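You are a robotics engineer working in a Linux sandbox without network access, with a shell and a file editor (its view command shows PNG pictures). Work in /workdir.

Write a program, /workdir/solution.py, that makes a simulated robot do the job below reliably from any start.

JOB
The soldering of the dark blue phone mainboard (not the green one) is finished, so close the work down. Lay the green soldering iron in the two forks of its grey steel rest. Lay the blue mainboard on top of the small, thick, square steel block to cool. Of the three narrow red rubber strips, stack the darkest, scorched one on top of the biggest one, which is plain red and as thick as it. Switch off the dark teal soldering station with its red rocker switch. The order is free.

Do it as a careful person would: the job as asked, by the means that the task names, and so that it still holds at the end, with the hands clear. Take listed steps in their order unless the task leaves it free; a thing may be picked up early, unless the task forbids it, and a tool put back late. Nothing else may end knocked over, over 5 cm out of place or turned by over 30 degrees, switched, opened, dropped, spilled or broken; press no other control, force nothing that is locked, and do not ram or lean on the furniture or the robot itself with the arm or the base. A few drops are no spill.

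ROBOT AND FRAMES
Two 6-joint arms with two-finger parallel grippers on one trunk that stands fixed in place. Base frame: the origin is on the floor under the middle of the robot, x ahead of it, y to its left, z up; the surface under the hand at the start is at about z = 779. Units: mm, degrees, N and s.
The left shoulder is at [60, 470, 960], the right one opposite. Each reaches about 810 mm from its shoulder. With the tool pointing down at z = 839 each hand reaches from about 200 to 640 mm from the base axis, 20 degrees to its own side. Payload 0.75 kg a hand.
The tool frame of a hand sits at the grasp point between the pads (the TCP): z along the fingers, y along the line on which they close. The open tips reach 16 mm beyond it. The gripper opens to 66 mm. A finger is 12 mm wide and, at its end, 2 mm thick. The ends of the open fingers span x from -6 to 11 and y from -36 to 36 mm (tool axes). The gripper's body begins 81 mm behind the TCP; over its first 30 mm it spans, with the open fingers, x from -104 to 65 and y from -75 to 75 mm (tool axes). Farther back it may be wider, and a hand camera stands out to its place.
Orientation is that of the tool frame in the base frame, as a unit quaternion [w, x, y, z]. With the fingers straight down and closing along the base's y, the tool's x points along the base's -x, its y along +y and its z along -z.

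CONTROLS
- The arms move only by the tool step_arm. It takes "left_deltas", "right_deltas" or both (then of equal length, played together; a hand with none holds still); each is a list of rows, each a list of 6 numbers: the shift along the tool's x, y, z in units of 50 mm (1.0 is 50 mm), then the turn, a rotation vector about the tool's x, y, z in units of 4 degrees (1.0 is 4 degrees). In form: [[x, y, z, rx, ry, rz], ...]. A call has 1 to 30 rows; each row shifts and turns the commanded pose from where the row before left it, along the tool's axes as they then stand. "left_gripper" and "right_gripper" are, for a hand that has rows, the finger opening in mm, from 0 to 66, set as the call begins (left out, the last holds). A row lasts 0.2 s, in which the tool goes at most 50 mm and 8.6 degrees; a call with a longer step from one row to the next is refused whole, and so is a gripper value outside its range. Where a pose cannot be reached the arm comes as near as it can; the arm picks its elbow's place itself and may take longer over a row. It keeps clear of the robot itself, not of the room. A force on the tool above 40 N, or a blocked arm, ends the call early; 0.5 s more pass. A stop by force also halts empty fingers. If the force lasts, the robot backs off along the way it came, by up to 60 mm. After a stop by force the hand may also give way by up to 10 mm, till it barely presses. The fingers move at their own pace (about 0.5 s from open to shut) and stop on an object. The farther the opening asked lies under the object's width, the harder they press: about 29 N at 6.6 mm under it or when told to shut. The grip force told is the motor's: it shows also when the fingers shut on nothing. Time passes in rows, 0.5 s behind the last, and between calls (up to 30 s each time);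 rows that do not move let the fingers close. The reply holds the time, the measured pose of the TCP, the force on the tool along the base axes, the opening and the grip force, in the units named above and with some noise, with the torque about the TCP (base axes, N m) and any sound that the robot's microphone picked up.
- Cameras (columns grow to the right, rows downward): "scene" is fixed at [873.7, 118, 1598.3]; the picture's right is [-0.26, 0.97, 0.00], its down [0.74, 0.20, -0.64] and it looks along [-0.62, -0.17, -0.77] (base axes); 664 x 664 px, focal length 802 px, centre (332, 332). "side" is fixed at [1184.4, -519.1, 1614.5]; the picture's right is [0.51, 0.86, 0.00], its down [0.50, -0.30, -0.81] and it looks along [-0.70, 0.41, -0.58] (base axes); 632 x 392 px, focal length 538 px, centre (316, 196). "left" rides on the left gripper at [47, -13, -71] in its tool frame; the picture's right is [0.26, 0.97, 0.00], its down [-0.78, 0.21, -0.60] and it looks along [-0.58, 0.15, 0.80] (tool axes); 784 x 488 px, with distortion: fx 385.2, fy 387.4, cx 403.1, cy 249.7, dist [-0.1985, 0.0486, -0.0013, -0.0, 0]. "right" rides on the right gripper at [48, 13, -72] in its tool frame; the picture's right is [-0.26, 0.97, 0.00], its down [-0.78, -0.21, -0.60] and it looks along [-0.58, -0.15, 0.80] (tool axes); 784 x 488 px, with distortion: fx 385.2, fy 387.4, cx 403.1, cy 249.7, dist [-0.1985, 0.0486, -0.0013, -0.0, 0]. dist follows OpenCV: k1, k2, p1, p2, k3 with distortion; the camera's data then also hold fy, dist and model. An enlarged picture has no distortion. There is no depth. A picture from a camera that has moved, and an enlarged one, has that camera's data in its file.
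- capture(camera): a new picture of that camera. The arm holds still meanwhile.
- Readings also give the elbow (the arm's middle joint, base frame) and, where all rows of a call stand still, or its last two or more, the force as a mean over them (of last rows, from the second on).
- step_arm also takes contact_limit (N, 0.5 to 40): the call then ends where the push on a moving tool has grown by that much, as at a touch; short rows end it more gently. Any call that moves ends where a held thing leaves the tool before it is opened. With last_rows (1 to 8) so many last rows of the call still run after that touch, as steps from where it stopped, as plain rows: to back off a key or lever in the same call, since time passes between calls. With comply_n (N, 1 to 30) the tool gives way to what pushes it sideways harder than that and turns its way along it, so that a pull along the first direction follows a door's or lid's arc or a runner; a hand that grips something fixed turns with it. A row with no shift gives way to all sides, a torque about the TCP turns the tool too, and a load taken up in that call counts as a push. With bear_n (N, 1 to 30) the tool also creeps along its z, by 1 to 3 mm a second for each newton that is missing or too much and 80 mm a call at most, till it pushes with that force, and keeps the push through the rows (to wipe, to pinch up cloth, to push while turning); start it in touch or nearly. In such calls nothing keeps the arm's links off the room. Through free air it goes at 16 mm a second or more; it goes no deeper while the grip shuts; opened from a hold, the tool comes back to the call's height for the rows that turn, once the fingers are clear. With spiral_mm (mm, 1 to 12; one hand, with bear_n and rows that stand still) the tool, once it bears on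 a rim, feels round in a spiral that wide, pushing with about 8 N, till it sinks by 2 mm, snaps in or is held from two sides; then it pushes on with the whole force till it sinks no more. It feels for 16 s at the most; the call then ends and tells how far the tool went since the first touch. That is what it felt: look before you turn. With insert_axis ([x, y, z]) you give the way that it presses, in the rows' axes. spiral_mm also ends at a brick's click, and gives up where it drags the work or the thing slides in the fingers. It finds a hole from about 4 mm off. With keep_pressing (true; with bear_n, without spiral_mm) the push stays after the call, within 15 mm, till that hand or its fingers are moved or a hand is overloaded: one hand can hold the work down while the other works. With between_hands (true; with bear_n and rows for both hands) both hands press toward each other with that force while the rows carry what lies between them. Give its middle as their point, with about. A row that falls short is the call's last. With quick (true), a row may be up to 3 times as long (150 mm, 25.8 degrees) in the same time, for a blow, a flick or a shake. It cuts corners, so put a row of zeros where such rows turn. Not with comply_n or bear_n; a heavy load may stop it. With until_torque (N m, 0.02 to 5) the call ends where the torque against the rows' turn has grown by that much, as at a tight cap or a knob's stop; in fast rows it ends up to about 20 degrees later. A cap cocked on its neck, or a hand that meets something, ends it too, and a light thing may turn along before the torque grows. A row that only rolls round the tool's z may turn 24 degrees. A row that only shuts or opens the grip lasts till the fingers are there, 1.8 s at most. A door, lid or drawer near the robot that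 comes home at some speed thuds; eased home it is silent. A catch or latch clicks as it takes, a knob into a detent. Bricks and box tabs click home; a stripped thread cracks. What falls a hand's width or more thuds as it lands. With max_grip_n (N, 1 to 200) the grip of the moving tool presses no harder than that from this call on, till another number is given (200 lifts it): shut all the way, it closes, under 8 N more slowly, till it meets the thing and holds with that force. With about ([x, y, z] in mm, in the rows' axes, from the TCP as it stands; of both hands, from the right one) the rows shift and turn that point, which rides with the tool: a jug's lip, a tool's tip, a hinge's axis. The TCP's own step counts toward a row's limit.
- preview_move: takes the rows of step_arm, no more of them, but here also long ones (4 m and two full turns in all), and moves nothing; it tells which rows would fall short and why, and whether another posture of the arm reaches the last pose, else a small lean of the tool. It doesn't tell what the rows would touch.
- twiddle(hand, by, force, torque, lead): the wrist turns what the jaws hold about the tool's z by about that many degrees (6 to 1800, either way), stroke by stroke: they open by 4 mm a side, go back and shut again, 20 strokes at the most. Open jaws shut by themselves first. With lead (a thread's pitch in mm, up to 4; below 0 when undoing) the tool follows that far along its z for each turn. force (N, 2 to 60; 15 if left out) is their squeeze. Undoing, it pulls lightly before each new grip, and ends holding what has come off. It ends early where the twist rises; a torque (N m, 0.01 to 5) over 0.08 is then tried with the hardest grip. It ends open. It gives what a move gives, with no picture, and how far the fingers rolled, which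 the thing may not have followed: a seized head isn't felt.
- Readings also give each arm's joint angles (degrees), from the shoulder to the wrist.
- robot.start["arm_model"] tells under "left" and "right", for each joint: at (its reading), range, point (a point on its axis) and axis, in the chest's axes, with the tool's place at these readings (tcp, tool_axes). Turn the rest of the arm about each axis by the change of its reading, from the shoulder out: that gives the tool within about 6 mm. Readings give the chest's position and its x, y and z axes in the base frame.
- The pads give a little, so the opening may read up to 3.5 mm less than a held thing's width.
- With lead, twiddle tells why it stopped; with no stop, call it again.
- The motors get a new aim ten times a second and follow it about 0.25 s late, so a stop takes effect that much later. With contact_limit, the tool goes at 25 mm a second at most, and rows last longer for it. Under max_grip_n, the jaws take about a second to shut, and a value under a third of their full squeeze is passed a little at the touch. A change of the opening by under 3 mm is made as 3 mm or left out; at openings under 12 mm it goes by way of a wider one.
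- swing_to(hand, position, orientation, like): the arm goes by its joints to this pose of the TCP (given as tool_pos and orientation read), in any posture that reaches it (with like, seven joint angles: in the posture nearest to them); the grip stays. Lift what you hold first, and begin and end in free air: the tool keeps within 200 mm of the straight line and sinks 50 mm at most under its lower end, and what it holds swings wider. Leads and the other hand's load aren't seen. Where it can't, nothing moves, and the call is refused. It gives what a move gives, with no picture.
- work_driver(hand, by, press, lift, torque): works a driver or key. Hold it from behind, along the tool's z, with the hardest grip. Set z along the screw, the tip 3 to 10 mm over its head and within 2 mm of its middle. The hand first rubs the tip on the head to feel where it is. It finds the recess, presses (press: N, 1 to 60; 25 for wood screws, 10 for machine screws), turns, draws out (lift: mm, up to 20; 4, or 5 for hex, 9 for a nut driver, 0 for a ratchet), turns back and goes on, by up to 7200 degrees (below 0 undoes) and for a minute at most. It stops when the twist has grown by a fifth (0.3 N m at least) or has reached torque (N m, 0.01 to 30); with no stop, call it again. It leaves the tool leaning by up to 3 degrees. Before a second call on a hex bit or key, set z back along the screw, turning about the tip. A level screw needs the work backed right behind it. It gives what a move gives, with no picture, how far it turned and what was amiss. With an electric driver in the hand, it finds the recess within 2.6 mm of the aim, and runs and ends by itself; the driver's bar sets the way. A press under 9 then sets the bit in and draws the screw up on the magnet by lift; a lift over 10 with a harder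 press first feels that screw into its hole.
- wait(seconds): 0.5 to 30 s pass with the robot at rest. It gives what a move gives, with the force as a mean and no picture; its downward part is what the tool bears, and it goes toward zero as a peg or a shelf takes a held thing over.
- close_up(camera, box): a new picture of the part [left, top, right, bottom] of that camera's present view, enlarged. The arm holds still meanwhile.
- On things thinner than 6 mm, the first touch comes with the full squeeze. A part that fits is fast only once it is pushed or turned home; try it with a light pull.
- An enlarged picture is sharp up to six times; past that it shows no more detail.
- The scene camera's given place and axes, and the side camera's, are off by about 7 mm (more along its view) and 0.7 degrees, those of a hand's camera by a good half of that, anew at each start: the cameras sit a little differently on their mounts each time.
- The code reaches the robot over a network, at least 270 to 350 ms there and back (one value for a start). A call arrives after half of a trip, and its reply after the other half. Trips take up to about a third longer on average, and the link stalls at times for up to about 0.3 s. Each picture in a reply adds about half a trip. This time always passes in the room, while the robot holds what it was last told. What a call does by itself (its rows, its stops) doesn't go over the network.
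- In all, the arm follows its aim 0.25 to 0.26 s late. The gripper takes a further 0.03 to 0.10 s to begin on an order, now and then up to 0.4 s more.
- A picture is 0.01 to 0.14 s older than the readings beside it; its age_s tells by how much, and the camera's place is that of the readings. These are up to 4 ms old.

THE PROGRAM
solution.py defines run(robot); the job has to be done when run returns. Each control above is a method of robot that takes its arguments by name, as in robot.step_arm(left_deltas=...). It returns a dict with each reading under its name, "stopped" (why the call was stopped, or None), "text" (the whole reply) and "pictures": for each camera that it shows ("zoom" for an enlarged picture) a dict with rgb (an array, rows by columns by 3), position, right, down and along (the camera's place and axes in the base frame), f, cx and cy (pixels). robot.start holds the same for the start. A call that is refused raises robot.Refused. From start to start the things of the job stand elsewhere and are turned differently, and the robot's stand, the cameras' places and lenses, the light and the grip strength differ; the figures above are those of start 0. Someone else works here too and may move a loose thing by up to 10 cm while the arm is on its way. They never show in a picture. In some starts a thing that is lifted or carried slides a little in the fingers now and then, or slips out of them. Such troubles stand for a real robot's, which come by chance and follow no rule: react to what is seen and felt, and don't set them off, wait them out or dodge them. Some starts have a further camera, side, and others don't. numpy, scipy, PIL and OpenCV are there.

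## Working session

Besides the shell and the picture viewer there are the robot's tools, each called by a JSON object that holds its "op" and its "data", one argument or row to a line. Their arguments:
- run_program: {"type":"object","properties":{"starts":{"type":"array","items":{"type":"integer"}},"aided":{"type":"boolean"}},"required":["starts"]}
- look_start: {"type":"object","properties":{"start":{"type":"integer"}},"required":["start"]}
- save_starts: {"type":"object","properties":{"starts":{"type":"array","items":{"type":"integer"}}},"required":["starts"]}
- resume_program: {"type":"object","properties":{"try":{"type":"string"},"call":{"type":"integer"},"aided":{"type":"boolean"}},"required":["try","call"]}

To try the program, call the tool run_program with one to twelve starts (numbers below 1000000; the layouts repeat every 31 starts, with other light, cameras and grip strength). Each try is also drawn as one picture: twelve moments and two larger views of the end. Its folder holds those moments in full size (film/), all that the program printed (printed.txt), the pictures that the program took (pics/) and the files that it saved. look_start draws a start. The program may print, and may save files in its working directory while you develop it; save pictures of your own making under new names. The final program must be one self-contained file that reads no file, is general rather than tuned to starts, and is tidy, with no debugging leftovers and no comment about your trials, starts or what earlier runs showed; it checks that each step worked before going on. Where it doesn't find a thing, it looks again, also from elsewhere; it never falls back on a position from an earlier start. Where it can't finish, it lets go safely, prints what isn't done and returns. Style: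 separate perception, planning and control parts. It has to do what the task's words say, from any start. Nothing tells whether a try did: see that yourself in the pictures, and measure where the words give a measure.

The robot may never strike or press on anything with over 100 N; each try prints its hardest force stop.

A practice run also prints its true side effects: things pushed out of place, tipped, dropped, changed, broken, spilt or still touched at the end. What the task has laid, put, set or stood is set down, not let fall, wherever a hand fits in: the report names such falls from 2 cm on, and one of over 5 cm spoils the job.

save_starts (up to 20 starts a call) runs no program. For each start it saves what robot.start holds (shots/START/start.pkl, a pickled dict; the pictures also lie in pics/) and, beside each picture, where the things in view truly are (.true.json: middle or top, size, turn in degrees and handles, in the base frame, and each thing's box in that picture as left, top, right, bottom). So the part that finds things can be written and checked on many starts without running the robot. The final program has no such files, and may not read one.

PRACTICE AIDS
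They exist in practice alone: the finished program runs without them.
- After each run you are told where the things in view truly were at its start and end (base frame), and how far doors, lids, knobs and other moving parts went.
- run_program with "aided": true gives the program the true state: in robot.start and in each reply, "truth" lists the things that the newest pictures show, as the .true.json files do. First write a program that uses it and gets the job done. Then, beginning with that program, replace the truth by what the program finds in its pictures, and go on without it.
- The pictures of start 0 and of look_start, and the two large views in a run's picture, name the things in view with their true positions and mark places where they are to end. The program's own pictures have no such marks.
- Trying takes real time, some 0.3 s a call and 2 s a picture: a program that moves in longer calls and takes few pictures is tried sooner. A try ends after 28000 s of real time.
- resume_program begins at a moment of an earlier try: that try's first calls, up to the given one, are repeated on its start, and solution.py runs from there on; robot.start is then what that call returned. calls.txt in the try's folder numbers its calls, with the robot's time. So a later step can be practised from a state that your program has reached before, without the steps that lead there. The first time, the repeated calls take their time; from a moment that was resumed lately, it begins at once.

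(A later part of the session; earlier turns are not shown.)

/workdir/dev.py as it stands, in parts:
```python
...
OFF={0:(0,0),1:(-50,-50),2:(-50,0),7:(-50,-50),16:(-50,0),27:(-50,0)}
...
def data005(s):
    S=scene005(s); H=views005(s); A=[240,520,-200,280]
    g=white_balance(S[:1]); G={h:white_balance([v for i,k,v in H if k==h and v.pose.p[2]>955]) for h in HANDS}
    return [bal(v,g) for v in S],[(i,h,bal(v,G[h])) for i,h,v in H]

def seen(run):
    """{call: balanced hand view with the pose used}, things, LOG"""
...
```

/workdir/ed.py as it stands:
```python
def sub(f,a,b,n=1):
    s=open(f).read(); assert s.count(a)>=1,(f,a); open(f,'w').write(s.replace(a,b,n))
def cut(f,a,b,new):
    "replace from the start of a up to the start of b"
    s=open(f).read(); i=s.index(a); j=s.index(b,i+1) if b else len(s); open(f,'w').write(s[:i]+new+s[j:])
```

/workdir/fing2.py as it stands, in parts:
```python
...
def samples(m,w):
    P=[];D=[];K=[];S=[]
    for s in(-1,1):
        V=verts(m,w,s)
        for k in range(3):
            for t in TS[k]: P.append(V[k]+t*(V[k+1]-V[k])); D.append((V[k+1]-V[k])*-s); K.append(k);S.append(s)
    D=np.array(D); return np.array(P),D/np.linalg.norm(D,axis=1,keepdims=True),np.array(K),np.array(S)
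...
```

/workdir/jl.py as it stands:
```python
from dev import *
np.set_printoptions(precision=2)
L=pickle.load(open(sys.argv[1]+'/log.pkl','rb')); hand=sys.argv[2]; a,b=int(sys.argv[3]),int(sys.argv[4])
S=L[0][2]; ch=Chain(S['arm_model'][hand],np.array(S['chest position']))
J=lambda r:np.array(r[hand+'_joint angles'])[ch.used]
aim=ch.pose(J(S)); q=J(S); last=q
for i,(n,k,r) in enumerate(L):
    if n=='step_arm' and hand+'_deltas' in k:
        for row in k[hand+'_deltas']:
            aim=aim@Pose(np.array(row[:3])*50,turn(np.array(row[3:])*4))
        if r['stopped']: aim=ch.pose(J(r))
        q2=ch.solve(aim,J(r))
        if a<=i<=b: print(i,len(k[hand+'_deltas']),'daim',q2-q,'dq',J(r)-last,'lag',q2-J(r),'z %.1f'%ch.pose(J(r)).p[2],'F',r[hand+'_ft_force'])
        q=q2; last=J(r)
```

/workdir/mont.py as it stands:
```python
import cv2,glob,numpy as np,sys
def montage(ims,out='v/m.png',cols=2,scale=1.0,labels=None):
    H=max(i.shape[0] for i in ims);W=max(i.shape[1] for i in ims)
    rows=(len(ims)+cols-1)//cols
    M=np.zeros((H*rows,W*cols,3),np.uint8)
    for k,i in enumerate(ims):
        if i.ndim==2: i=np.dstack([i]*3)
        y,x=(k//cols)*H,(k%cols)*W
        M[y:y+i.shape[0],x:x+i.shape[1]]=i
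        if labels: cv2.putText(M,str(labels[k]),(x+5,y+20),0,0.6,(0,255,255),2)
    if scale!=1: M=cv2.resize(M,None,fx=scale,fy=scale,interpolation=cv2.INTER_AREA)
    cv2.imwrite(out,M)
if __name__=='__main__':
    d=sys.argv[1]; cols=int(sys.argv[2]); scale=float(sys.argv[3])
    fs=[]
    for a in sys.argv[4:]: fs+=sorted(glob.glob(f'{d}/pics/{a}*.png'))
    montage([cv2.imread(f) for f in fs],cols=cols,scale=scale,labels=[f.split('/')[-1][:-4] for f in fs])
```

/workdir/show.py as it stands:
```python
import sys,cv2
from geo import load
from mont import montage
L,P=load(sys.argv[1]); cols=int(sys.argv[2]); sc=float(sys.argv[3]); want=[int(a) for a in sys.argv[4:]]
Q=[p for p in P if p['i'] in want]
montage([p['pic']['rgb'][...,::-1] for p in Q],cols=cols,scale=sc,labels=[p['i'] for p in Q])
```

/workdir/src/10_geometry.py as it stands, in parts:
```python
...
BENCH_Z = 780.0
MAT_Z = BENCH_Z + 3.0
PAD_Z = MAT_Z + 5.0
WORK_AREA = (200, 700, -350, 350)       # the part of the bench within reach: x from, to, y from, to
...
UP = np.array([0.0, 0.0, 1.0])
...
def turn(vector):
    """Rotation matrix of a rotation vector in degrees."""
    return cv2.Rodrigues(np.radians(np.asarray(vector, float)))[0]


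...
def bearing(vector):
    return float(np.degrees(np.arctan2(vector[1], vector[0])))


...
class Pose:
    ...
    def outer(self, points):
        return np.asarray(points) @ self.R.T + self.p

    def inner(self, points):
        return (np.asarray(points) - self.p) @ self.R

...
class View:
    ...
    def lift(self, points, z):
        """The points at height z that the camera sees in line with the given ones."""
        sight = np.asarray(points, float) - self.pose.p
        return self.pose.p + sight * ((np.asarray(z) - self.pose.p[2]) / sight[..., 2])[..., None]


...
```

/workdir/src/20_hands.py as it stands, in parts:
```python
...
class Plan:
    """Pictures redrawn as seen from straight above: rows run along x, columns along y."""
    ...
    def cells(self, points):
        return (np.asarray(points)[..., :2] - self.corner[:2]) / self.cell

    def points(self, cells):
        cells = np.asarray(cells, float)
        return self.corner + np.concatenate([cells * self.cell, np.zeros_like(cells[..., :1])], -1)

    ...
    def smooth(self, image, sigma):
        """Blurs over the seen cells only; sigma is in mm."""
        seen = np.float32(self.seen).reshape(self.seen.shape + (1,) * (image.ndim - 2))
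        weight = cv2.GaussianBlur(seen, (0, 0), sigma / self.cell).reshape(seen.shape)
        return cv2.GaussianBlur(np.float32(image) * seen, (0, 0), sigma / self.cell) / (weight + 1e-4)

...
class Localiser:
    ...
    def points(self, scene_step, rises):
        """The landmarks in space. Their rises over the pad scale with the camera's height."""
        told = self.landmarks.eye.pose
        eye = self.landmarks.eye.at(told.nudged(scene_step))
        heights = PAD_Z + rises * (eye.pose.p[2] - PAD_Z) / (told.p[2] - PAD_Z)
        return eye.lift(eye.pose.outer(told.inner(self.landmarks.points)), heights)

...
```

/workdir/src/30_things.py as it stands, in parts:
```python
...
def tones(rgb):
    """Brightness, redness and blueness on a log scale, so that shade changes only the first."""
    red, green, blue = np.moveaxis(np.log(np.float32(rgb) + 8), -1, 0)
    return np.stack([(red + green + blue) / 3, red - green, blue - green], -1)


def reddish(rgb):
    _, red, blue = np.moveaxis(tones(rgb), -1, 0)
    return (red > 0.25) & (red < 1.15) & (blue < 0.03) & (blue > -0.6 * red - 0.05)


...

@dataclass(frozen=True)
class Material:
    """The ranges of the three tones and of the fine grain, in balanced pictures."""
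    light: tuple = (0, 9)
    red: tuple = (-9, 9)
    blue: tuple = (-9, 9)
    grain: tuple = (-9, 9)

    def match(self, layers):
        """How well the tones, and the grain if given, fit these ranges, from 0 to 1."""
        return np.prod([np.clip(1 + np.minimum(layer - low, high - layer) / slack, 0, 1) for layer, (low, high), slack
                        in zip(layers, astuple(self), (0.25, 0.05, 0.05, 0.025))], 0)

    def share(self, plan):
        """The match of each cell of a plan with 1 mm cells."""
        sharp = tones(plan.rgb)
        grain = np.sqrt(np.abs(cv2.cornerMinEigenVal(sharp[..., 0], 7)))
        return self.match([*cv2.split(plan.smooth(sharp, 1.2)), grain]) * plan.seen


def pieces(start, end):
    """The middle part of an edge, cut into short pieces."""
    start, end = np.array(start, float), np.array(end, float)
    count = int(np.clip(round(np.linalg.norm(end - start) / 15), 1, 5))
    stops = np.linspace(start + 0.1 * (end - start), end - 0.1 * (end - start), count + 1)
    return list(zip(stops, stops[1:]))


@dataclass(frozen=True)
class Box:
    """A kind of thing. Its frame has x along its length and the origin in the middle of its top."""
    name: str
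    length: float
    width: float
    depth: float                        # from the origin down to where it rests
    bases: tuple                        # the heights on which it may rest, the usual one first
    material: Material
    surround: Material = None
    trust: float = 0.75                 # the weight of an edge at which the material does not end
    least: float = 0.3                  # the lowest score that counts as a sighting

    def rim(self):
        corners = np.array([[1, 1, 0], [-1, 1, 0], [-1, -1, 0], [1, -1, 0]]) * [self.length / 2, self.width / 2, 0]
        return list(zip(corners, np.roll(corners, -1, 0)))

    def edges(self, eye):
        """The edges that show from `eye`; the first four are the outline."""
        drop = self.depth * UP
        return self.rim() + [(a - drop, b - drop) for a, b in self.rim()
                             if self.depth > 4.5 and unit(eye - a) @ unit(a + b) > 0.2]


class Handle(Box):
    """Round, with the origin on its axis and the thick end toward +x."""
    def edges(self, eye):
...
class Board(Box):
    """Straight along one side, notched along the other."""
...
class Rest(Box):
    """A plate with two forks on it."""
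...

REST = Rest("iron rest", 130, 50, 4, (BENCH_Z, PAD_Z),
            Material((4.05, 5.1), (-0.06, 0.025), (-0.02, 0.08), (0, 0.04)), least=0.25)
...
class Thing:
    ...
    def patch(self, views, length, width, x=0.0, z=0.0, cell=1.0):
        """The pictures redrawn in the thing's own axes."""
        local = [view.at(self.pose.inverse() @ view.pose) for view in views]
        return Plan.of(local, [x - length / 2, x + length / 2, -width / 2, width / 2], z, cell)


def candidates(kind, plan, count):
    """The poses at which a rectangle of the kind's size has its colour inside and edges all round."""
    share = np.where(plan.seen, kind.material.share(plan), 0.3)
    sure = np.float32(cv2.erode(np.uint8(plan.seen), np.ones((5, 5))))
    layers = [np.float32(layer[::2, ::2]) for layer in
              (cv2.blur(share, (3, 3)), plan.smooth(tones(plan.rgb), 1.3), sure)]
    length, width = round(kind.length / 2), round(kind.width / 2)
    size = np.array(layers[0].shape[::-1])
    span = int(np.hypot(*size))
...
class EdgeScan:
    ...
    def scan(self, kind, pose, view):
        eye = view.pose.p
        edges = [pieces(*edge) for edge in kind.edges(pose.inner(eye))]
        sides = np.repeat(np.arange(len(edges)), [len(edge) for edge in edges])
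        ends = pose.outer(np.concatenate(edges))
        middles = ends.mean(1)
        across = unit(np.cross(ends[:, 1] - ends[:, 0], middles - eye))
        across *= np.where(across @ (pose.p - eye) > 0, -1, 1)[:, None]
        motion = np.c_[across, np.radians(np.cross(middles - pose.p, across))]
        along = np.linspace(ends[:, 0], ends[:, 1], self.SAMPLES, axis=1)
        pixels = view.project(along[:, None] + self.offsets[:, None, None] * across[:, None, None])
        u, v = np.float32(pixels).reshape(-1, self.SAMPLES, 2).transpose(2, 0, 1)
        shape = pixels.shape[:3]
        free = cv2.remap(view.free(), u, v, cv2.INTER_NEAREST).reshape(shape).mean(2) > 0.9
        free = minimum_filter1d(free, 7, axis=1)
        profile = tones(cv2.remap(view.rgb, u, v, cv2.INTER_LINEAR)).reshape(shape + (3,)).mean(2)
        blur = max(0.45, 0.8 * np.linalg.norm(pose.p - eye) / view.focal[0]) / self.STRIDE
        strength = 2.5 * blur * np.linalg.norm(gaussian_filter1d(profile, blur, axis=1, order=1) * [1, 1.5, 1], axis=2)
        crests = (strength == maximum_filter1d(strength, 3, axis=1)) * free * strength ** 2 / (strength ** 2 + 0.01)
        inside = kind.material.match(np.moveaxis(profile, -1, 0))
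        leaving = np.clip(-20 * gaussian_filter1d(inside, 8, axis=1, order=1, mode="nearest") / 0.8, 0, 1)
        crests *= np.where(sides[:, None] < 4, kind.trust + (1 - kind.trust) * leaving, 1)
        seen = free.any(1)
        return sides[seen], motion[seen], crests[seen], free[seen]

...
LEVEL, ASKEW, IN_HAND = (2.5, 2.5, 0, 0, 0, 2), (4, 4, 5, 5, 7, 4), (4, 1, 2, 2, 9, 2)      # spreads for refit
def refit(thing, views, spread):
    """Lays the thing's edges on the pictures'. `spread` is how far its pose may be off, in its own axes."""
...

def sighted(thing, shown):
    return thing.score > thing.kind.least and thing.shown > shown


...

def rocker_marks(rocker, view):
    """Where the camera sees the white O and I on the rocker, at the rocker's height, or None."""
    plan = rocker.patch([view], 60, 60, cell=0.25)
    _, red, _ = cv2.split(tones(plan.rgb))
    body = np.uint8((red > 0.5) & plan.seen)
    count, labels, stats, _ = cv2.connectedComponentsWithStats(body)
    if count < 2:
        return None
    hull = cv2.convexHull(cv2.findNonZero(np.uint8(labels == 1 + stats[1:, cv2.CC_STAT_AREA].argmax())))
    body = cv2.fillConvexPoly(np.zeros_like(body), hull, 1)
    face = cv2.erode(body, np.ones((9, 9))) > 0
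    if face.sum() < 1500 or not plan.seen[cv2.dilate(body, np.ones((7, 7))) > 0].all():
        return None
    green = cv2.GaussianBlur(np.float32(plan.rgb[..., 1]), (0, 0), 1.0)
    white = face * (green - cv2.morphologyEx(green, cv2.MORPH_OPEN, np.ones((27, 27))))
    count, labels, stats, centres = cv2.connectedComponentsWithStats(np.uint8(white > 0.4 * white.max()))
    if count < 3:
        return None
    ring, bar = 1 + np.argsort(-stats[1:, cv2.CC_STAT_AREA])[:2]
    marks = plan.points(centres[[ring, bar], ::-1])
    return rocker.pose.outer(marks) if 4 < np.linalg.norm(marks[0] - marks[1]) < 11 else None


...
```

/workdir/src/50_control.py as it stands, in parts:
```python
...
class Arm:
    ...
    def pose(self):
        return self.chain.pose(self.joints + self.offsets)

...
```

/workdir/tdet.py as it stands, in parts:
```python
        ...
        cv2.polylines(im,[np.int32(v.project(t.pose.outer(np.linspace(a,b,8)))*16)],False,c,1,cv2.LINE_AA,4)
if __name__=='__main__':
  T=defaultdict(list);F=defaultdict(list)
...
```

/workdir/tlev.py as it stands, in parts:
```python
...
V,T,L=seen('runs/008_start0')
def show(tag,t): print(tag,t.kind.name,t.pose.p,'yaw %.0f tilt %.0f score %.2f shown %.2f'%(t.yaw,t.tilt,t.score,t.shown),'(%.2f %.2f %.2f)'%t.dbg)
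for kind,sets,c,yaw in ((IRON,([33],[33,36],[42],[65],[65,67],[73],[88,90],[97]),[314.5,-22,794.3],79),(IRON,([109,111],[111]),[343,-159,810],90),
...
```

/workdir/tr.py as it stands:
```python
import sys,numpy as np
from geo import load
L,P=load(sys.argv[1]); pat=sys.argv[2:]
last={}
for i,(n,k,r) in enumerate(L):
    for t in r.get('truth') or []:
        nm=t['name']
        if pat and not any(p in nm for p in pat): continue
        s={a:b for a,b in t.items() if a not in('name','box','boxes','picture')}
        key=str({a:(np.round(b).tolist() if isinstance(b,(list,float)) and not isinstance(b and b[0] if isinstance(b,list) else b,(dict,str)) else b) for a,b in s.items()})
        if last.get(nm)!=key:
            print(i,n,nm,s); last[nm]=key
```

```bash
cd /workdir && grep -v "grip Grip" runs/009_start0/notes.txt | cut -c1-170 | awk '$1>=262 && $1<=400'; echo; grep -v "grip Grip" runs/009_start2/notes.txt | cut -c1-170 | grep -n "block\|mainboard" | tail -32
```

```text
265   touch [-0.4  0.2 -0.  -0.2  1. ] at 2.0 [-1.4  2.2 -2.   0.5  0.2  0.1]
270   no touch [ 2.   0.  -0.7] at -0.7 [ 0.7 -0.8  0.7  0.1  0.  -0.2]
271   confirm scorched strip [362.6 121.7 796. ] yaw 88 tilt 0 score 0.75 shown 1.00 (0.88 0.83 0.95)
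272   shut 24.3 13.5
275   held scorched strip [381.8 177.2 830. ] yaw -4 tilt 4 score 0.60 shown 0.90 (0.88 0.53 0.95)
275   hold [-31.1   1.8  -6.8] [0.2 4.2 0.2] 24.2
275   peek biggest strip [417.9 223.1 790. ] yaw 174 tilt 0 score 0.84 shown 0.17 (0.96 0.95 0.91)
279   held scorched strip [417.9 224.2 826.8] yaw -4 tilt 4 score 0.50 shown 0.90 (0.83 0.39 0.95)
279   hold [-31.4   1.7  -6.7] [0.5 4.  0.2] 24.2
285   touch [1.1 0.4 1.2 2.  3.1] at 1.1 [-0.3  0.1 -1.1  0.   0.1 -0. ]
289   confirm scorched strip [421.6 224.8 796. ] yaw 174 tilt 0 score 0.61 shown 1.00 (0.76 0.69 0.97)
289   placed [-3.7 -1.7 -2.   1.6  0. ]
291   confirm steel block [332.3 216.4 803. ] yaw 88 tilt 0 score 0.79 shown 1.00 (0.91 0.86 0.96)
293   confirm blue mainboard [323.  135.4 790. ] yaw 88 tilt 0 score 0.71 shown 1.00 (0.96 0.96 0.76)
293   placed [-81.2   7.1 -15.    0.4   0. ]
295   confirm blue mainboard [324. 134. 790.] yaw 89 tilt 0 score 0.67 shown 1.00 (0.97 0.97 0.70)
298   confirm blue mainboard [323.5 133.9 790. ] yaw 89 tilt 0 score 0.61 shown 1.00 (0.98 0.98 0.63)
306   touch [ 1.5 -0.   0.5 -0.9  0.4  0.2  1.8] at -0.9 [-0.5  0.5  0.9  0.1  0.2 -0. ]
311   no touch [0.5 0.4 0.3] at 0.3 [-0.2 -0.7 -0.3 -0.   0.   0.2]
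312   confirm blue mainboard [324.  134.3 790. ] yaw 89 tilt 0 score 0.49 shown 1.00 (0.96 0.93 0.53)
313   shut 40.5 13.1
316   held blue mainboard [329.1 146.9 827.3] yaw 88 tilt 3 score 0.27 shown 0.98 (0.82 0.41 0.50)
316   hold [ 5.8 -0.1 -3.1] [-0.  -2.9  0.2] 40.5
316   peek steel block [332.2 215.7 803. ] yaw 89 tilt 0 score 0.87 shown 0.95 (0.94 0.95 0.95)
316   confirm steel block [332.2 215.7 803. ] yaw 89 tilt 0 score 0.87 shown 0.95 (0.94 0.95 0.95)
318   held blue mainboard [331.7 214.6 826.5] yaw 89 tilt 1 score 0.31 shown 0.98 (0.89 0.66 0.44)
318   hold [ 6.3 -0.3 -2.4] [ 0.3 -1.2  0.6] 40.5
326   touch [-0.4 -0.2 -0.6  0.3  1.1  2.6] at -0.9 [-0.9  0.4  0.9  0.   0.2 -0. ]
330   confirm None
330 TROUBLE the blue mainboard is not where it was
338   search blue mainboard [317.5 217.7 790. ] yaw 90 tilt 0 score 0.28 shown 1.00 (0.64 0.47 0.64)
341   confirm None
341 TROUBLE the blue mainboard is not where it was
343   search blue mainboard [327.1 213.6 805. ] yaw 91 tilt 0 score 0.29 shown 1.00 (0.75 0.41 0.60)
345   confirm blue mainboard [333.4 204.5 790. ] yaw 87 tilt 0 score 0.26 shown 1.00 (0.75 0.34 0.57)
345   placed [-11.2  -1.4 -15.    2.    0. ]
348   confirm blue mainboard [332.4 206.9 790. ] yaw 88 tilt 0 score 0.10 shown 1.00 (0.42 0.10 0.50)
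348 TROUBLE the blue mainboard is not where it was
357   search blue mainboard [317.4 217.6 790. ] yaw 89 tilt 0 score 0.30 shown 1.00 (0.65 0.54 0.63)
360   confirm None
360 TROUBLE the blue mainboard is not where it was
362   search blue mainboard [326.9 214.2 805. ] yaw 90 tilt 0 score 0.31 shown 1.00 (0.75 0.44 0.62)
364   confirm blue mainboard [332.4 214.8 805. ] yaw 90 tilt 0 score 0.31 shown 1.00 (0.77 0.37 0.64)
364   placed [-0.9 -0.2  0.   1.2  0. ]
367   final scorched strip [419.  225.3 796. ] yaw 174 tilt 0 score 0.68 shown 1.00 (0.86 0.72 0.95)
368   final blue mainboard [328.  214.5 805. ] yaw 90 tilt 0 score 0.44 shown 1.00 (0.80 0.68 0.68)
371   confirm iron rest [ 344.1 -155.   784. ] yaw 89 tilt 0 score 0.53 shown 1.00 (0.84 0.81 0.71)
373   confirm soldering iron [316.8 -21.6 794.3] yaw 79 tilt 0 score 0.88 shown 1.00 (0.95 0.87 1.00)
373   placed [141.   27.5 -16.   10.3   0. ]
375   confirm soldering iron [316.4 -21.1 794.3] yaw 79 tilt 0 score 0.98 shown 0.91 (0.98 0.99 1.00)
377   confirm soldering iron [317.4 -19.8 794.3] yaw 79 tilt 0 score 0.94 shown 0.93 (0.94 0.99 1.00)
383   touch [-0.8 -0.6 -0.7 -0.1  1. ] at 1.8 [-0.  -0.6 -1.8  0.   0.   0.1]
386   touch [3.4] at 6.4 [-0.3 -2.4 -6.4 -0.6  0.2 -0. ]
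387   confirm soldering iron [316.5 -19.7 794.3] yaw 79 tilt 0 score 0.98 shown 0.90 (0.98 0.99 1.00)
388   shut 0.0 22.3
389 TROUBLE the fingers missed the soldering iron
392   confirm iron rest [ 343.7 -155.4  784. ] yaw 89 tilt 0 score 0.51 shown 1.00 (0.81 0.68 0.77)
394   confirm soldering iron [315.1 -24.5 789.3] yaw 79 tilt 0 score 0.95 shown 1.00 (0.97 0.97 1.00)
394   placed [138.3  29.  -21.   10.    0. ]
396   confirm soldering iron [315.  -26.2 789.3] yaw 79 tilt 0 score 0.97 shown 0.92 (0.97 0.99 1.00)
398   confirm soldering iron [315.  -27.1 789.3] yaw 79 tilt 0 score 0.96 shown 0.93 (0.97 0.98 1.00)

155:378   confirm blue mainboard [270.7 150.8 790. ] yaw 105 tilt 0 score 0.54 shown 0.97 (0.91 0.82 0.66)
156:381   confirm blue mainboard [269.7 152.8 790. ] yaw 105 tilt 0 score 0.38 shown 0.99 (0.86 0.56 0.60)
159:392   confirm blue mainboard [270.3 151.  790. ] yaw 105 tilt 0 score 0.38 shown 0.96 (0.95 0.95 0.41)
161:394 TROUBLE the fingers missed the blue mainboard
162:397   confirm steel block [283.9 213.9 808. ] yaw 88 tilt 0 score 0.77 shown 1.00 (0.91 0.86 0.92)
163:399   confirm blue mainboard [271.3 150.8 790. ] yaw 105 tilt 0 score 0.61 shown 1.00 (0.90 0.82 0.75)
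165:401   confirm blue mainboard [270.6 151.1 790. ] yaw 105 tilt 0 score 0.62 shown 1.00 (0.95 0.95 0.67)
166:403   confirm blue mainboard [270.8 151.  790. ] yaw 105 tilt 0 score 0.53 shown 1.00 (0.97 0.96 0.57)
169:413   confirm blue mainboard [270.9 151.2 790. ] yaw 105 tilt 0 score 0.44 shown 1.00 (0.95 0.96 0.48)
171:415 TROUBLE the fingers missed the blue mainboard
172:418   confirm steel block [283.8 214.1 808. ] yaw 88 tilt 0 score 0.79 shown 1.00 (0.92 0.88 0.93)
173:420   confirm blue mainboard [271.5 151.  790. ] yaw 104 tilt 0 score 0.62 shown 1.00 (0.91 0.85 0.75)
175:422   confirm blue mainboard [271.2 151.  790. ] yaw 105 tilt 0 score 0.64 shown 1.00 (0.95 0.95 0.69)
176:424   confirm blue mainboard [271.1 151.2 790. ] yaw 105 tilt 0 score 0.56 shown 1.00 (0.96 0.95 0.60)
179:438   confirm blue mainboard [271.1 150.6 790. ] yaw 105 tilt 0 score 0.41 shown 1.00 (0.95 0.93 0.46)
181:442   held blue mainboard [283.  143.9 827.5] yaw 89 tilt 7 score 0.25 shown 0.98 (0.82 0.43 0.45)
182:442   peek steel block [282.3 208.3 808. ] yaw 88 tilt 0 score 0.58 shown 0.92 (0.81 0.79 0.83)
183:442   confirm steel block [282.3 208.3 808. ] yaw 88 tilt 0 score 0.58 shown 0.92 (0.81 0.79 0.83)
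184:444   held blue mainboard [280.8 206.6 827.5] yaw 91 tilt 3 score 0.24 shown 0.98 (0.81 0.51 0.41)
186:458   confirm blue mainboard [283.5 206.2 805. ] yaw 90 tilt 0 score 0.60 shown 1.00 (0.92 0.94 0.67)
187:500   search steel block [636.2 127.3 808. ] yaw 80 tilt 0 score 0.50 shown 0.89 (0.75 0.75 0.78)
190:505 TROUBLE the steel block is not where it was
193:537   search steel block [635.2 125.6 808. ] yaw 80 tilt 0 score 0.54 shown 0.90 (0.76 0.76 0.82)
195:542 TROUBLE the steel block is not where it was
197:592 TROUBLE the steel block is nowhere to be seen
198:622   search steel block [638.4 127.5 808. ] yaw 85 tilt 0 score 0.43 shown 0.85 (0.70 0.72 0.73)
200:627 TROUBLE the steel block is not where it was
201:669   search steel block [635.3 127.2 808. ] yaw 80 tilt 0 score 0.50 shown 0.90 (0.74 0.69 0.82)
203:674 TROUBLE the steel block is not where it was
205:723 TROUBLE the steel block is nowhere to be seen
206:763   search steel block [640.3 128.7 808. ] yaw 80 tilt 0 score 0.44 shown 0.88 (0.65 0.74 0.80)
208:768 TROUBLE the steel block is not where it was
```

```bash
cd /workdir && python3 tr.py runs/009_start0 "blue phone main" | cut -c1-150 | tail -14; python3 jl.py runs/009_start0 left 319 329; python3 show.py runs/009_start0 3 0.8 312 316 318 330 345 364
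```

```text
0 start blue phone mainboard {'centre': [324.0, 135.0, 790.0], 'size': [63.0, 45.0, 4.0], 'yaw': -90.0, 'tilt': 0, 'foot_top_z': [788.0, 792.0]}
306 step_arm blue phone mainboard {'centre': [324.0, 136.0, 790.0], 'size': [63.0, 45.0, 4.0], 'yaw': -90.0, 'tilt': 0, 'foot_top_z': [788.0, 792.0]}
314 step_arm blue phone mainboard {'centre': [324.0, 135.0, 828.0], 'size': [63.0, 45.0, 4.0], 'yaw': -89.0, 'tilt': 0, 'foot_top_z': [826.0, 830.0]}
315 step_arm blue phone mainboard {'centre': [329.0, 148.0, 827.0], 'size': [63.0, 45.0, 4.0], 'yaw': -90.0, 'tilt': 1, 'foot_top_z': [825.0, 830.0]}
317 step_arm blue phone mainboard {'centre': [331.0, 216.0, 828.0], 'size': [63.0, 45.0, 4.0], 'yaw': -90.0, 'tilt': 1, 'foot_top_z': [825.0, 830.0]}
319 step_arm blue phone mainboard {'centre': [330.0, 218.0, 828.0], 'size': [63.0, 45.0, 4.0], 'yaw': -90.0, 'tilt': 1, 'foot_top_z': [825.0, 830.0]}
320 step_arm blue phone mainboard {'centre': [331.0, 218.0, 813.0], 'size': [63.0, 45.0, 4.0], 'yaw': -90.0, 'tilt': 1, 'foot_top_z': [811.0, 816.0]}
321 step_arm blue phone mainboard {'centre': [331.0, 218.0, 810.0], 'size': [63.0, 45.0, 4.0], 'yaw': -90.0, 'tilt': 1, 'foot_top_z': [807.0, 812.0]}
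322 step_arm blue phone mainboard {'centre': [330.0, 217.0, 808.0], 'size': [63.0, 45.0, 4.0], 'yaw': -90.0, 'tilt': 0, 'foot_top_z': [806.0, 810.0]}
323 step_arm blue phone mainboard {'centre': [331.0, 217.0, 807.0], 'size': [63.0, 45.0, 4.0], 'yaw': -90.0, 'tilt': 1, 'foot_top_z': [804.0, 809.0]}
324 step_arm blue phone mainboard {'centre': [331.0, 217.0, 806.0], 'size': [63.0, 45.0, 4.0], 'yaw': -90.0, 'tilt': 1, 'foot_top_z': [803.0, 808.0]}
325 step_arm blue phone mainboard {'centre': [332.0, 217.0, 805.0], 'size': [63.0, 45.0, 4.0], 'yaw': -90.0, 'tilt': 0, 'foot_top_z': [803.0, 807.0]}
327 step_arm blue phone mainboard {'centre': [325.0, 217.0, 805.0], 'size': [63.0, 45.0, 4.0], 'yaw': -89.0, 'tilt': 0, 'foot_top_z': [803.0, 807.0]}
319 1 daim [-0.1   0.   -0.   -0.29  0.67  0.48] dq [-0.1 -0.1  0.1 -0.2  0.2  0.3] lag [-0.24 -1.27  0.24 -0.    0.4   0.1 ] z 842.9 F [8.2, -8.5, -6.6]
320 7 daim [-0.02  3.63  0.59  0.06 -2.81 -0.51] dq [-0.2  1.8  0.7  0.4 -2.7 -0.5] lag [-0.05  0.56  0.13 -0.34  0.29  0.09] z 828.6 F [0.0, -1.1, 6.6]
321 2 daim [ 0.53  0.55 -0.01 -0.45 -0.54  0.64] dq [ 0.2  0.5  0.1 -0.4 -0.4  0.5] lag [ 0.28  0.61  0.01 -0.39  0.14  0.23] z 825.0 F [-0.5, 0.9, 4.8]
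322 1 daim [-0.02  0.2  -0.05  0.06 -0.26 -0.4 ] dq [ 0.3  0.2  0.  -0.4 -0.1  0.1] lag [-0.04  0.61 -0.04  0.07 -0.02 -0.27] z 823.7 F [-2.7, 4.3, 3.1]
323 1 daim [-0.38  0.2   0.01  0.24 -0.26 -0.  ] dq [-0.3  0.3  0.   0.6 -0.3 -0.3] lag [-0.12  0.51 -0.04 -0.29  0.03  0.03] z 821.9 F [-4.0, 1.1, 4.3]
324 1 daim [-0.02  0.2   0.06 -0.3  -0.26  0.04] dq [ 0.   0.1  0.  -0.1 -0.2  0. ] lag [-0.14  0.61  0.03 -0.49 -0.03  0.07] z 821.2 F [-1.8, 0.7, 5.1]
325 1 daim [-0.02  0.2   0.28 -0.04 -0.26  0.04] dq [ 0.   0.1  0.  -0.1 -0.4  0.1] lag [-0.16  0.71  0.31 -0.43  0.11  0.  ] z 820.5 F [3.0, -2.6, 7.4]
326 1 daim [-0.02  0.2   0.05  0.06 -0.26 -0.06] dq [ 0.   0.   0.  -0.1  0.   0.1] lag [-0.17  0.91  0.36 -0.27 -0.15 -0.16] z 820.5 F [1.3, -0.2, 15.1]
327 2 daim [-0. -0. -0. -0.  0.  0.] dq [-0.1  0.4  0.1 -0.1 -0.2  0. ] lag [-0.07  0.51  0.26 -0.17  0.05 -0.16] z 817.6 F [2.0, -1.6, 4.8]
328 10 daim [ 0.   -7.06 -3.1   0.02  7.67 -0.03] dq [ 0.  -5.4 -2.5 -0.1  7.5  0. ] lag [-0.07 -1.14 -0.33 -0.05  0.22 -0.19] z 862.2 F [3.9, -4.5, -5.9]
329 2 daim [  3.3    4.83 -17.04   0.35  14.47   3.11] dq [  3.1   3.1 -16.6   0.2  14.2   2.6] lag [ 0.12  0.59 -0.78  0.1   0.5   0.32] z 916.6 F [-9.2, 9.9, -1.1]
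```

View /workdir/v/m.png

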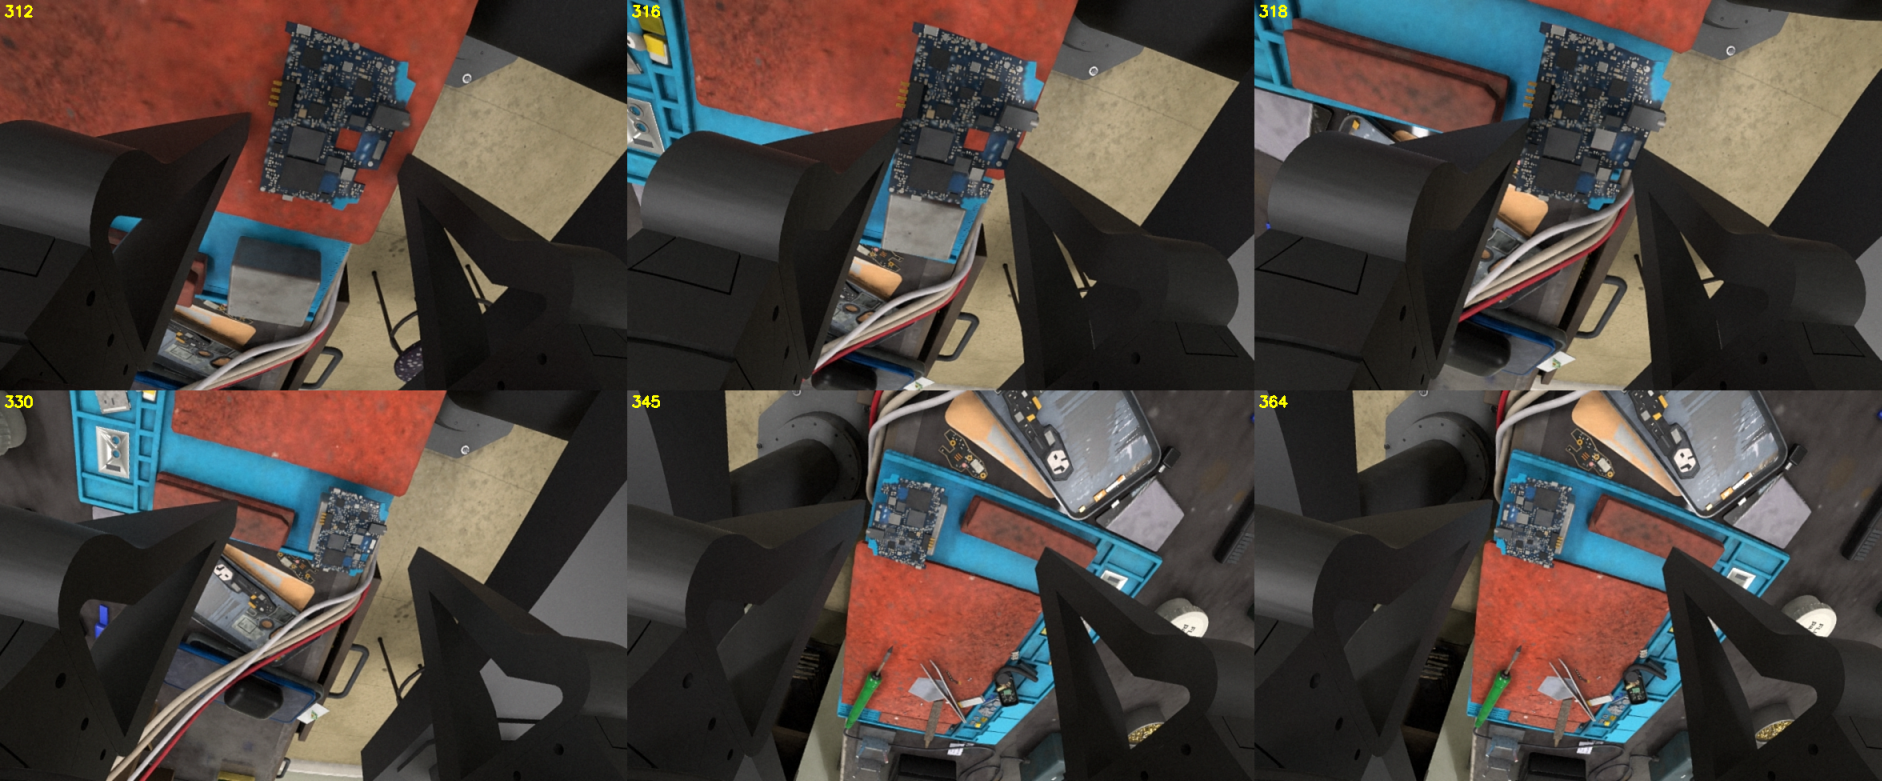

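```bash
cd /workdir && python3 - <<'E'
from ed import *
f='/workdir/src/30_things.py'
sub(f,'''    bases: tuple                        # the heights on which it may rest, the usual one first
''','')
sub(f,'''    least: float = 0.3                  # the lowest score that counts as a sighting
''','''    least: float = 0.3                  # the lowest score that counts as a sighting
    stand: float = 0.0                  # the height of what it is mounted on
''')
sub(f,'''    def rim(self):
        corners = np.array([[1, 1, 0], [-1, 1, 0], [-1, -1, 0], [1, -1, 0]]) * [self.length / 2, self.width / 2, 0]
        return list(zip(corners, np.roll(corners, -1, 0)))
''','''    def corners(self):
        return np.array([[1, 1, 0], [-1, 1, 0], [-1, -1, 0], [1, -1, 0]]) * [self.length / 2, self.width / 2, 0]

    def rim(self):
        return list(zip(self.corners(), np.roll(self.corners(), -1, 0)))
''')
cut(f,'REST = Rest(','@dataclass\nclass Thing','''REST = Rest("iron rest", 130, 50, 4, Material((4.05, 5.1), (-0.06, 0.025), (-0.02, 0.08), (0, 0.04)), least=0.25)
BLOCK = Box("steel block", 39.5, 39.5, 20, Material((4.6, 9), (-0.04, 0.06), (-0.07, 0.04), (0, 0.035)), least=0.42)
PLAIN = Box("biggest strip", 104, 28, 7, Material(red=(0.53, 0.63), blue=(-0.145, -0.06)))
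SCORCHED = Box("scorched strip", 97.5, 26, 8, Material(red=(0.28, 0.5), blue=(-0.15, -0.06)), least=0.34)
IRON = Handle("soldering iron", 127, 12, 6.3, Material(red=(-9, -0.2), blue=(-9, -0.18)), trust=0.1)
BOARD = Board("blue mainboard", 60, 41, 2, Material((3.8, 5), (-0.16, 0.06), (-0.02, 0.16), (0.055, 9)),
              surround=Material(grain=(0, 0.05)), trust=0.4, least=0.25)
ROCKER = Box("station's rocker", 20, 13, 4, Material(red=(0.45, 9), blue=(-0.07, 0.2)),
             surround=Material((3.7, 5), (-0.3, -0.07), (-0.04, 0.14)), stand=49)
MAT = Material(red=(-9, -0.4), blue=(0.0, 9))


''')
sub(f,'''def candidates(kind''','''@dataclass
class Ground:
    """What things may lie on above the bench: heights with their outlines, the highest first."""
    layers: list

    @classmethod
    def of(cls, views):
        plan, layers = Plan.of(views, WORK_AREA, MAT_Z, 1.0), []
        for z, mask in ((PAD_Z, reddish(plan.rgb)), (MAT_Z, MAT.share(plan) > 0.5)):
            solid = cv2.morphologyEx(np.uint8(mask), cv2.MORPH_OPEN, np.ones((5, 5)))
            outlines = cv2.findContours(solid, cv2.RETR_EXTERNAL, cv2.CHAIN_APPROX_SIMPLE)[0]
            if outlines:
                hull = cv2.convexHull(max(outlines, key=lambda outline: cv2.contourArea(cv2.convexHull(outline))))
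                layers.append((z, views[0].lift(plan.points(hull[:, 0, ::-1]), z)))
        return cls(layers)

    def under(self, support, seat):
        """This ground with a thing on it that bears others `seat` over its origin."""
        return Ground([(support.pose.p[2] + seat, support.pose.outer(support.kind.corners()))] + self.layers)

    def place(self, kind, pose, view):
        """The pose moved along the view's line of sight until the thing rests on something."""
        for z, outline in self.layers + [(BENCH_Z, None)]:
            point = view.lift(pose.p, z + kind.stand + kind.depth)
            if outline is None or cv2.pointPolygonTest(np.float32(outline[:, :2]), point[:2].tolist(), False) >= 0:
                return Pose(point, pose.R)


def candidates(kind''')
cut(f,'def sighted','def rocker_marks','''def sighted(thing, shown, share=1.0):
    """Whether enough of the thing shows, and its score reaches that share of its kind's least."""
    return thing.score > share * thing.kind.least and thing.shown > shown


def find(kind, views, ground, near=None):
    """The best match for a kind of thing, lying level or askew, in pictures from one place; or None."""
    if near is None:
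        area, z = WORK_AREA, MAT_Z + kind.stand + kind.depth
    else:
        (x, y, z), span = near.p, kind.length / 2 + 70
        area = [x - span, x + span, y - span, y + span]
    poses = candidates(kind, Plan.of(views, area, z, 1.0), 5) + ([] if near is None else [near])
    level = [refit(Thing(kind, ground.place(kind, pose, views[0])), views, LEVEL) for pose in poses]
    level.sort(key=lambda thing: -thing.score)
    askew = [refit(thing, views, ASKEW) for thing in level[:2]]
    ranked = [(thing.score * weight, thing) for things, weight in ((level, 1.0), (askew, 0.6))
              for thing in things if sighted(thing, 0.8, 1 / np.sqrt(weight))]
    return max(ranked, key=lambda entry: entry[0], default=(0, None))[1]


''')
sub(f,"ground.place(kind, pose, views[0])","ground.place(kind, pose, views[0])")
sub(f,"+ ([] if near is None else [near])","+ ([] if near is None else [Pose(near.p, turn(bearing(near.R[:, 0]) * UP))])")
E
cat > tlev2.py <<'E'
from dev import *
def show(tag,t):
    if t is None: print(tag,None); return
    print(tag,t.kind.name,t.pose.p,'yaw %.0f tilt %.0f score %.2f shown %.2f'%(t.yaw,t.tilt,t.score,t.shown),'(%.2f %.2f %.2f)'%t.dbg)
for s in (0,1,2,7,16,27):
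    S,H=data005(s); G=Ground.of(S)
    print(s,[(z,(o[:,:2].min(0)-OFF[s]).round(),(o[:,:2].max(0)-OFF[s]).round()) for z,o in G.layers])
S,H=data005(0); G=Ground.of(S)
V,T,L=seen('runs/009_start0')
blk=Thing(BLOCK,Pose(np.array([332,216,803.]),np.eye(3)))
for k in (330,341,345,364):
    for yaw in (90,-90):
        show(k,refit(Thing(BOARD,Pose(np.array([325.5,216,805.]),turn(yaw*UP))),[V[k]],LEVEL))
    show('  find',find(BOARD,[V[k]],G.under(blk,0),Pose(np.array([332,216,805.]),turn(90*UP))))
for run in ('009_start0','009_start1','009_start2'):
  V,T,L=seen('runs/'+run)
  for i,tag,name,p,R,sc in [t for t in T if t[2]=='steel block' and t[0] in V and t[1]!='search'][:4]:
    q=V[i].lift(p,803.)
    print(run,i,tag,[round(refit(Thing(replace(BLOCK,length=w,width=w),Pose(q,R)),[V[i]],LEVEL).score,2) for w in (38.5,39,39.5,40,40.5,41)])
E
python3 tlev2.py
```

```text
0 [(788.0, array([294., -69.]), array([463., 184.])), (783.0, array([302., -85.]), array([544., 255.]))]
1 [(788.0, array([289., -66.]), array([456., 185.])), (783.0, array([296., -80.]), array([539., 255.]))]
2 [(788.0, array([293., -66.]), array([460., 184.])), (783.0, array([300., -82.]), array([541., 256.]))]
7 [(788.0, array([300., -67.]), array([466., 185.])), (783.0, array([307., -82.]), array([548., 257.]))]
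16 [(788.0, array([284., -66.]), array([452., 185.])), (783.0, array([291., -80.]), array([536., 256.]))]
27 [(788.0, array([296., -68.]), array([466., 183.])), (783.0, array([304., -83.]), array([545., 253.]))]
330 blue mainboard [327.3 214.6 805. ] yaw 90 tilt 0 score 0.23 shown 1.00 (0.67 0.30 0.59)
330 blue mainboard [327.7 215.2 805. ] yaw -90 tilt 0 score 0.18 shown 1.00 (0.55 0.29 0.57)
  find None
341 blue mainboard [326.5 214.2 805. ] yaw 91 tilt 0 score 0.23 shown 1.00 (0.69 0.30 0.58)
341 blue mainboard [326.8 215.3 805. ] yaw -92 tilt 0 score 0.19 shown 1.00 (0.61 0.32 0.53)
  find None
345 blue mainboard [326.9 215.1 805. ] yaw 90 tilt 0 score 0.31 shown 1.00 (0.76 0.48 0.60)
345 blue mainboard [327.7 215.7 805. ] yaw -90 tilt 0 score 0.24 shown 1.00 (0.62 0.49 0.57)
  find blue mainboard [332.3 215.1 805. ] yaw 89 tilt 0 score 0.29 shown 1.00 (0.77 0.36 0.62)
364 blue mainboard [327.5 214.9 805. ] yaw 90 tilt 0 score 0.32 shown 1.00 (0.77 0.48 0.62)
364 blue mainboard [328.2 215.7 805. ] yaw -90 tilt 0 score 0.25 shown 1.00 (0.63 0.49 0.56)
  find blue mainboard [327.7 214.9 805. ] yaw 87 tilt 0 score 0.31 shown 1.00 (0.69 0.50 0.63)
009_start0 291 confirm [np.float64(0.7), np.float64(0.85), np.float64(0.78), np.float64(0.74), np.float64(0.73), np.float64(0.75)]
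009_start0 316 peek [np.float64(0.69), np.float64(0.72), np.float64(0.7), np.float64(0.69), np.float64(0.58), np.float64(0.57)]
009_start0 316 confirm [np.float64(0.69), np.float64(0.72), np.float64(0.7), np.float64(0.69), np.float64(0.58), np.float64(0.57)]
009_start1 270 confirm [np.float64(0.62), np.float64(0.69), np.float64(0.72), np.float64(0.79), np.float64(0.79), np.float64(0.75)]
009_start1 286 confirm [np.float64(0.71), np.float64(0.75), np.float64(0.77), np.float64(0.78), np.float64(0.78), np.float64(0.76)]
009_start1 299 confirm [np.float64(0.63), np.float64(0.72), np.float64(0.75), np.float64(0.81), np.float64(0.78), np.float64(0.72)]
009_start1 313 confirm [np.float64(0.69), np.float64(0.79), np.float64(0.78), np.float64(0.79), np.float64(0.76), np.float64(0.74)]
009_start2 301 confirm [np.float64(0.71), np.float64(0.79), np.float64(0.83), np.float64(0.83), np.float64(0.73), np.float64(0.72)]
009_start2 328 peek [np.float64(0.53), np.float64(0.52), np.float64(0.51), np.float64(0.52), np.float64(0.48), np.float64(0.45)]
009_start2 328 confirm [np.float64(0.53), np.float64(0.52), np.float64(0.51), np.float64(0.52), np.float64(0.48), np.float64(0.45)]
009_start2 347 confirm [np.float64(0.69), np.float64(0.78), np.float64(0.81), np.float64(0.81), np.float64(0.79), np.float64(0.75)]
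```

```bash
cd /workdir && cat > outl.py <<'E'
from dev import *
def over(t,v,L=90,W=70,cell=0.15):
    p=t.patch([v],L,W,cell=cell); im=p.rgb[...,::-1].copy()
    for a,b in t.kind.edges(t.pose.inner(v.pose.p)):
        q=v.lift(t.pose.outer(np.array([a,b],float)),t.pose.p[2]); a,b=np.int32(p.cells(t.pose.inner(q)))
        cv2.line(im,tuple(a[::-1].tolist()),tuple(b[::-1].tolist()),(0,255,255),1)
    return im
if __name__=='__main__':
    V,T,L=seen('runs/009_start0'); ims=[]
    for k,c in ((293,[323,135.4,790]),(330,[327.3,214.6,805]),(364,[327.5,214.9,805]),(312,[324,134.3,790])):
        t=refit(Thing(BOARD,Pose(np.array(c,float),turn(90*UP))),[V[k]],LEVEL); ims.append(over(t,V[k]))
    montage(ims,cols=4,scale=1)
E
python3 outl.py
```

```text
(no output)
```

View /workdir/v/m.png

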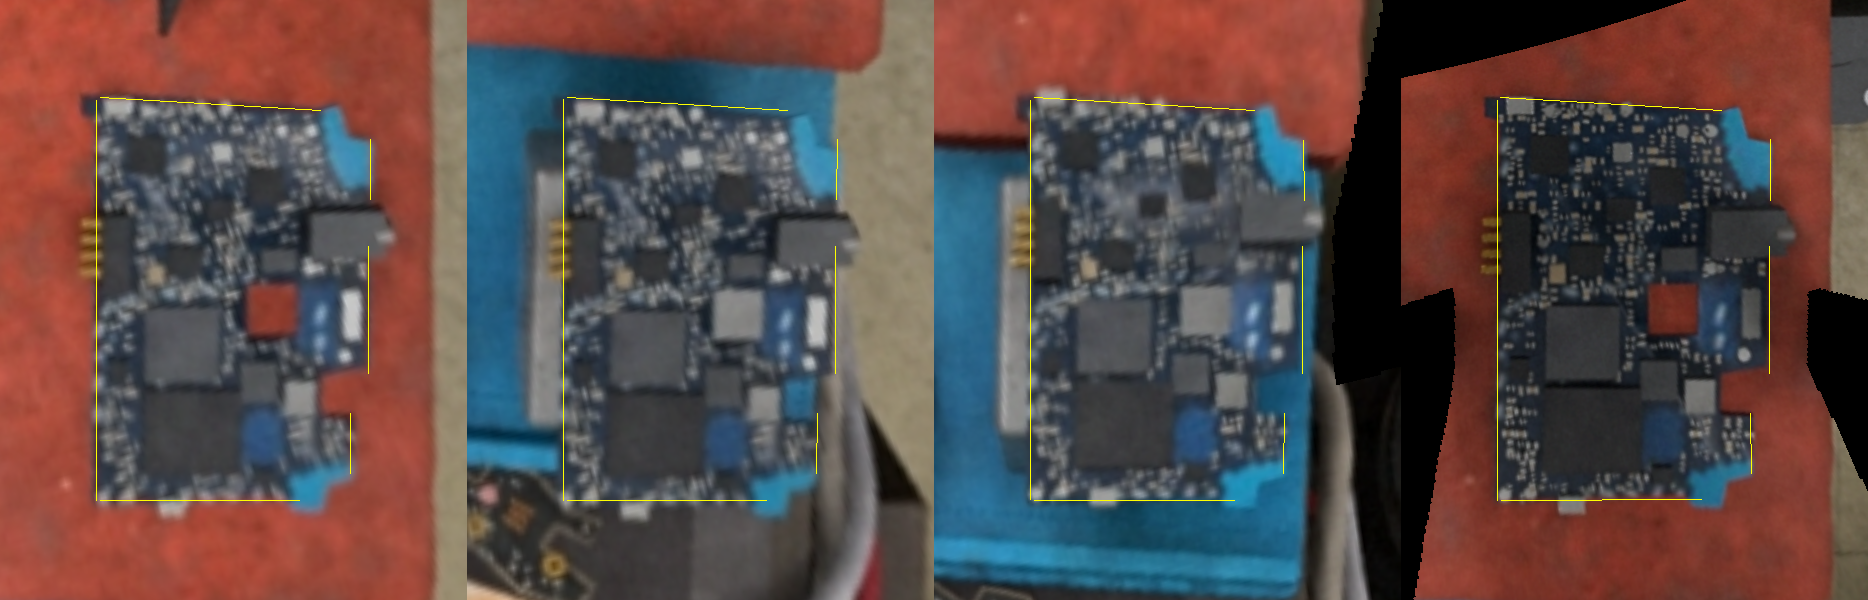

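```bash
cd /workdir && python3 - <<'E'
from ed import *
f='/workdir/src/30_things.py'
sub(f,"        profile = tones(cv2.remap(view.rgb, u, v, cv2.INTER_LINEAR)).reshape(shape + (3,)).mean(2)\n",
"""        samples = tones(cv2.remap(view.rgb, u, v, cv2.INTER_LINEAR)).reshape(shape + (3,))
        profile, grain = samples.mean(2), 0.4 * np.abs(np.diff(samples[..., 0])).mean(2)
""")
sub(f,"inside = kind.material.match(np.moveaxis(profile, -1, 0))","inside = kind.material.match([*np.moveaxis(profile, -1, 0), grain])")
sub(f,"How well the tones, and the grain if given, fit these ranges","How well the tones and the grain fit these ranges")
E
cat > tlev3.py <<'E'
from dev import *
def show(tag,t):
    if t is None: print(tag,None); return
    print(tag,t.kind.name,t.pose.p,'yaw %.0f tilt %.0f score %.2f shown %.2f'%(t.yaw,t.tilt,t.score,t.shown),'(%.2f %.2f %.2f)'%t.dbg)
V,T,L=seen('runs/009_start0')
for k,c in ((293,[323,135.4,790]),(312,[324,134.3,790]),(316,[329.1,146.9,827.3]),(318,[331.7,214.6,826.5]),(330,[327.3,214.6,805]),(364,[327.5,214.9,805]),(364,[333,214.9,805])):
    t=refit(Thing(BOARD,Pose(np.array(c,float),turn(90*UP))),[V[k]],LEVEL); show(k,t)
    plan=t.patch([V[k]],54,35); sh=tones(plan.rgb); g=np.sqrt(np.abs(cv2.cornerMinEigenVal(sh[...,0],7))); sm=plan.smooth(sh,1.2)
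    np.set_printoptions(precision=2); print('     ',*[np.percentile(x,[10,30,50,90]) for x in (sm[...,0],sm[...,1],sm[...,2],g)]); np.set_printoptions(precision=1)
E
python3 tlev3.py
```

```text
293 blue mainboard [322.9 135.5 790. ] yaw 89 tilt 0 score 0.61 shown 1.00 (0.89 0.83 0.76)
      [4.24 4.34 4.45 4.67] [-0.17 -0.08 -0.05  0.01] [0.03 0.05 0.07 0.16] [0.06 0.12 0.16 0.23]
312 blue mainboard [323.9 134.3 790. ] yaw 89 tilt 0 score 0.44 shown 1.00 (0.92 0.85 0.53)
      [3.75 3.9  3.99 4.3 ] [-0.21 -0.11 -0.07  0.01] [0.02 0.04 0.07 0.18] [0.07 0.15 0.19 0.26]
316 blue mainboard [329.  146.6 827.3] yaw 90 tilt 0 score 0.43 shown 0.98 (0.93 0.90 0.49)
      [3.78 3.95 4.05 4.44] [-0.19 -0.1  -0.06  0.  ] [0.02 0.04 0.06 0.16] [0.07 0.14 0.18 0.26]
318 blue mainboard [331.5 214.5 826.5] yaw 90 tilt 0 score 0.38 shown 0.98 (0.96 0.92 0.41)
      [3.79 3.93 4.06 4.47] [-0.22 -0.11 -0.07 -0.01] [0.02 0.04 0.07 0.17] [0.06 0.15 0.2  0.27]
330 blue mainboard [327.5 214.7 805. ] yaw 90 tilt 0 score 0.37 shown 1.00 (0.79 0.65 0.59)
      [4.19 4.31 4.43 4.66] [-0.22 -0.08 -0.06 -0.02] [0.03 0.05 0.07 0.17] [0.06 0.13 0.17 0.24]
364 blue mainboard [327.6 215.  805. ] yaw 89 tilt 0 score 0.42 shown 1.00 (0.84 0.71 0.61)
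      [4.2  4.33 4.42 4.62] [-0.27 -0.1  -0.07 -0.02] [0.03 0.05 0.07 0.2 ] [0.07 0.13 0.16 0.23]
364 blue mainboard [327.7 215.  805. ] yaw 90 tilt 0 score 0.44 shown 1.00 (0.85 0.71 0.62)
      [4.2  4.33 4.41 4.62] [-0.27 -0.09 -0.07 -0.02] [0.03 0.05 0.07 0.2 ] [0.07 0.13 0.16 0.23]
```

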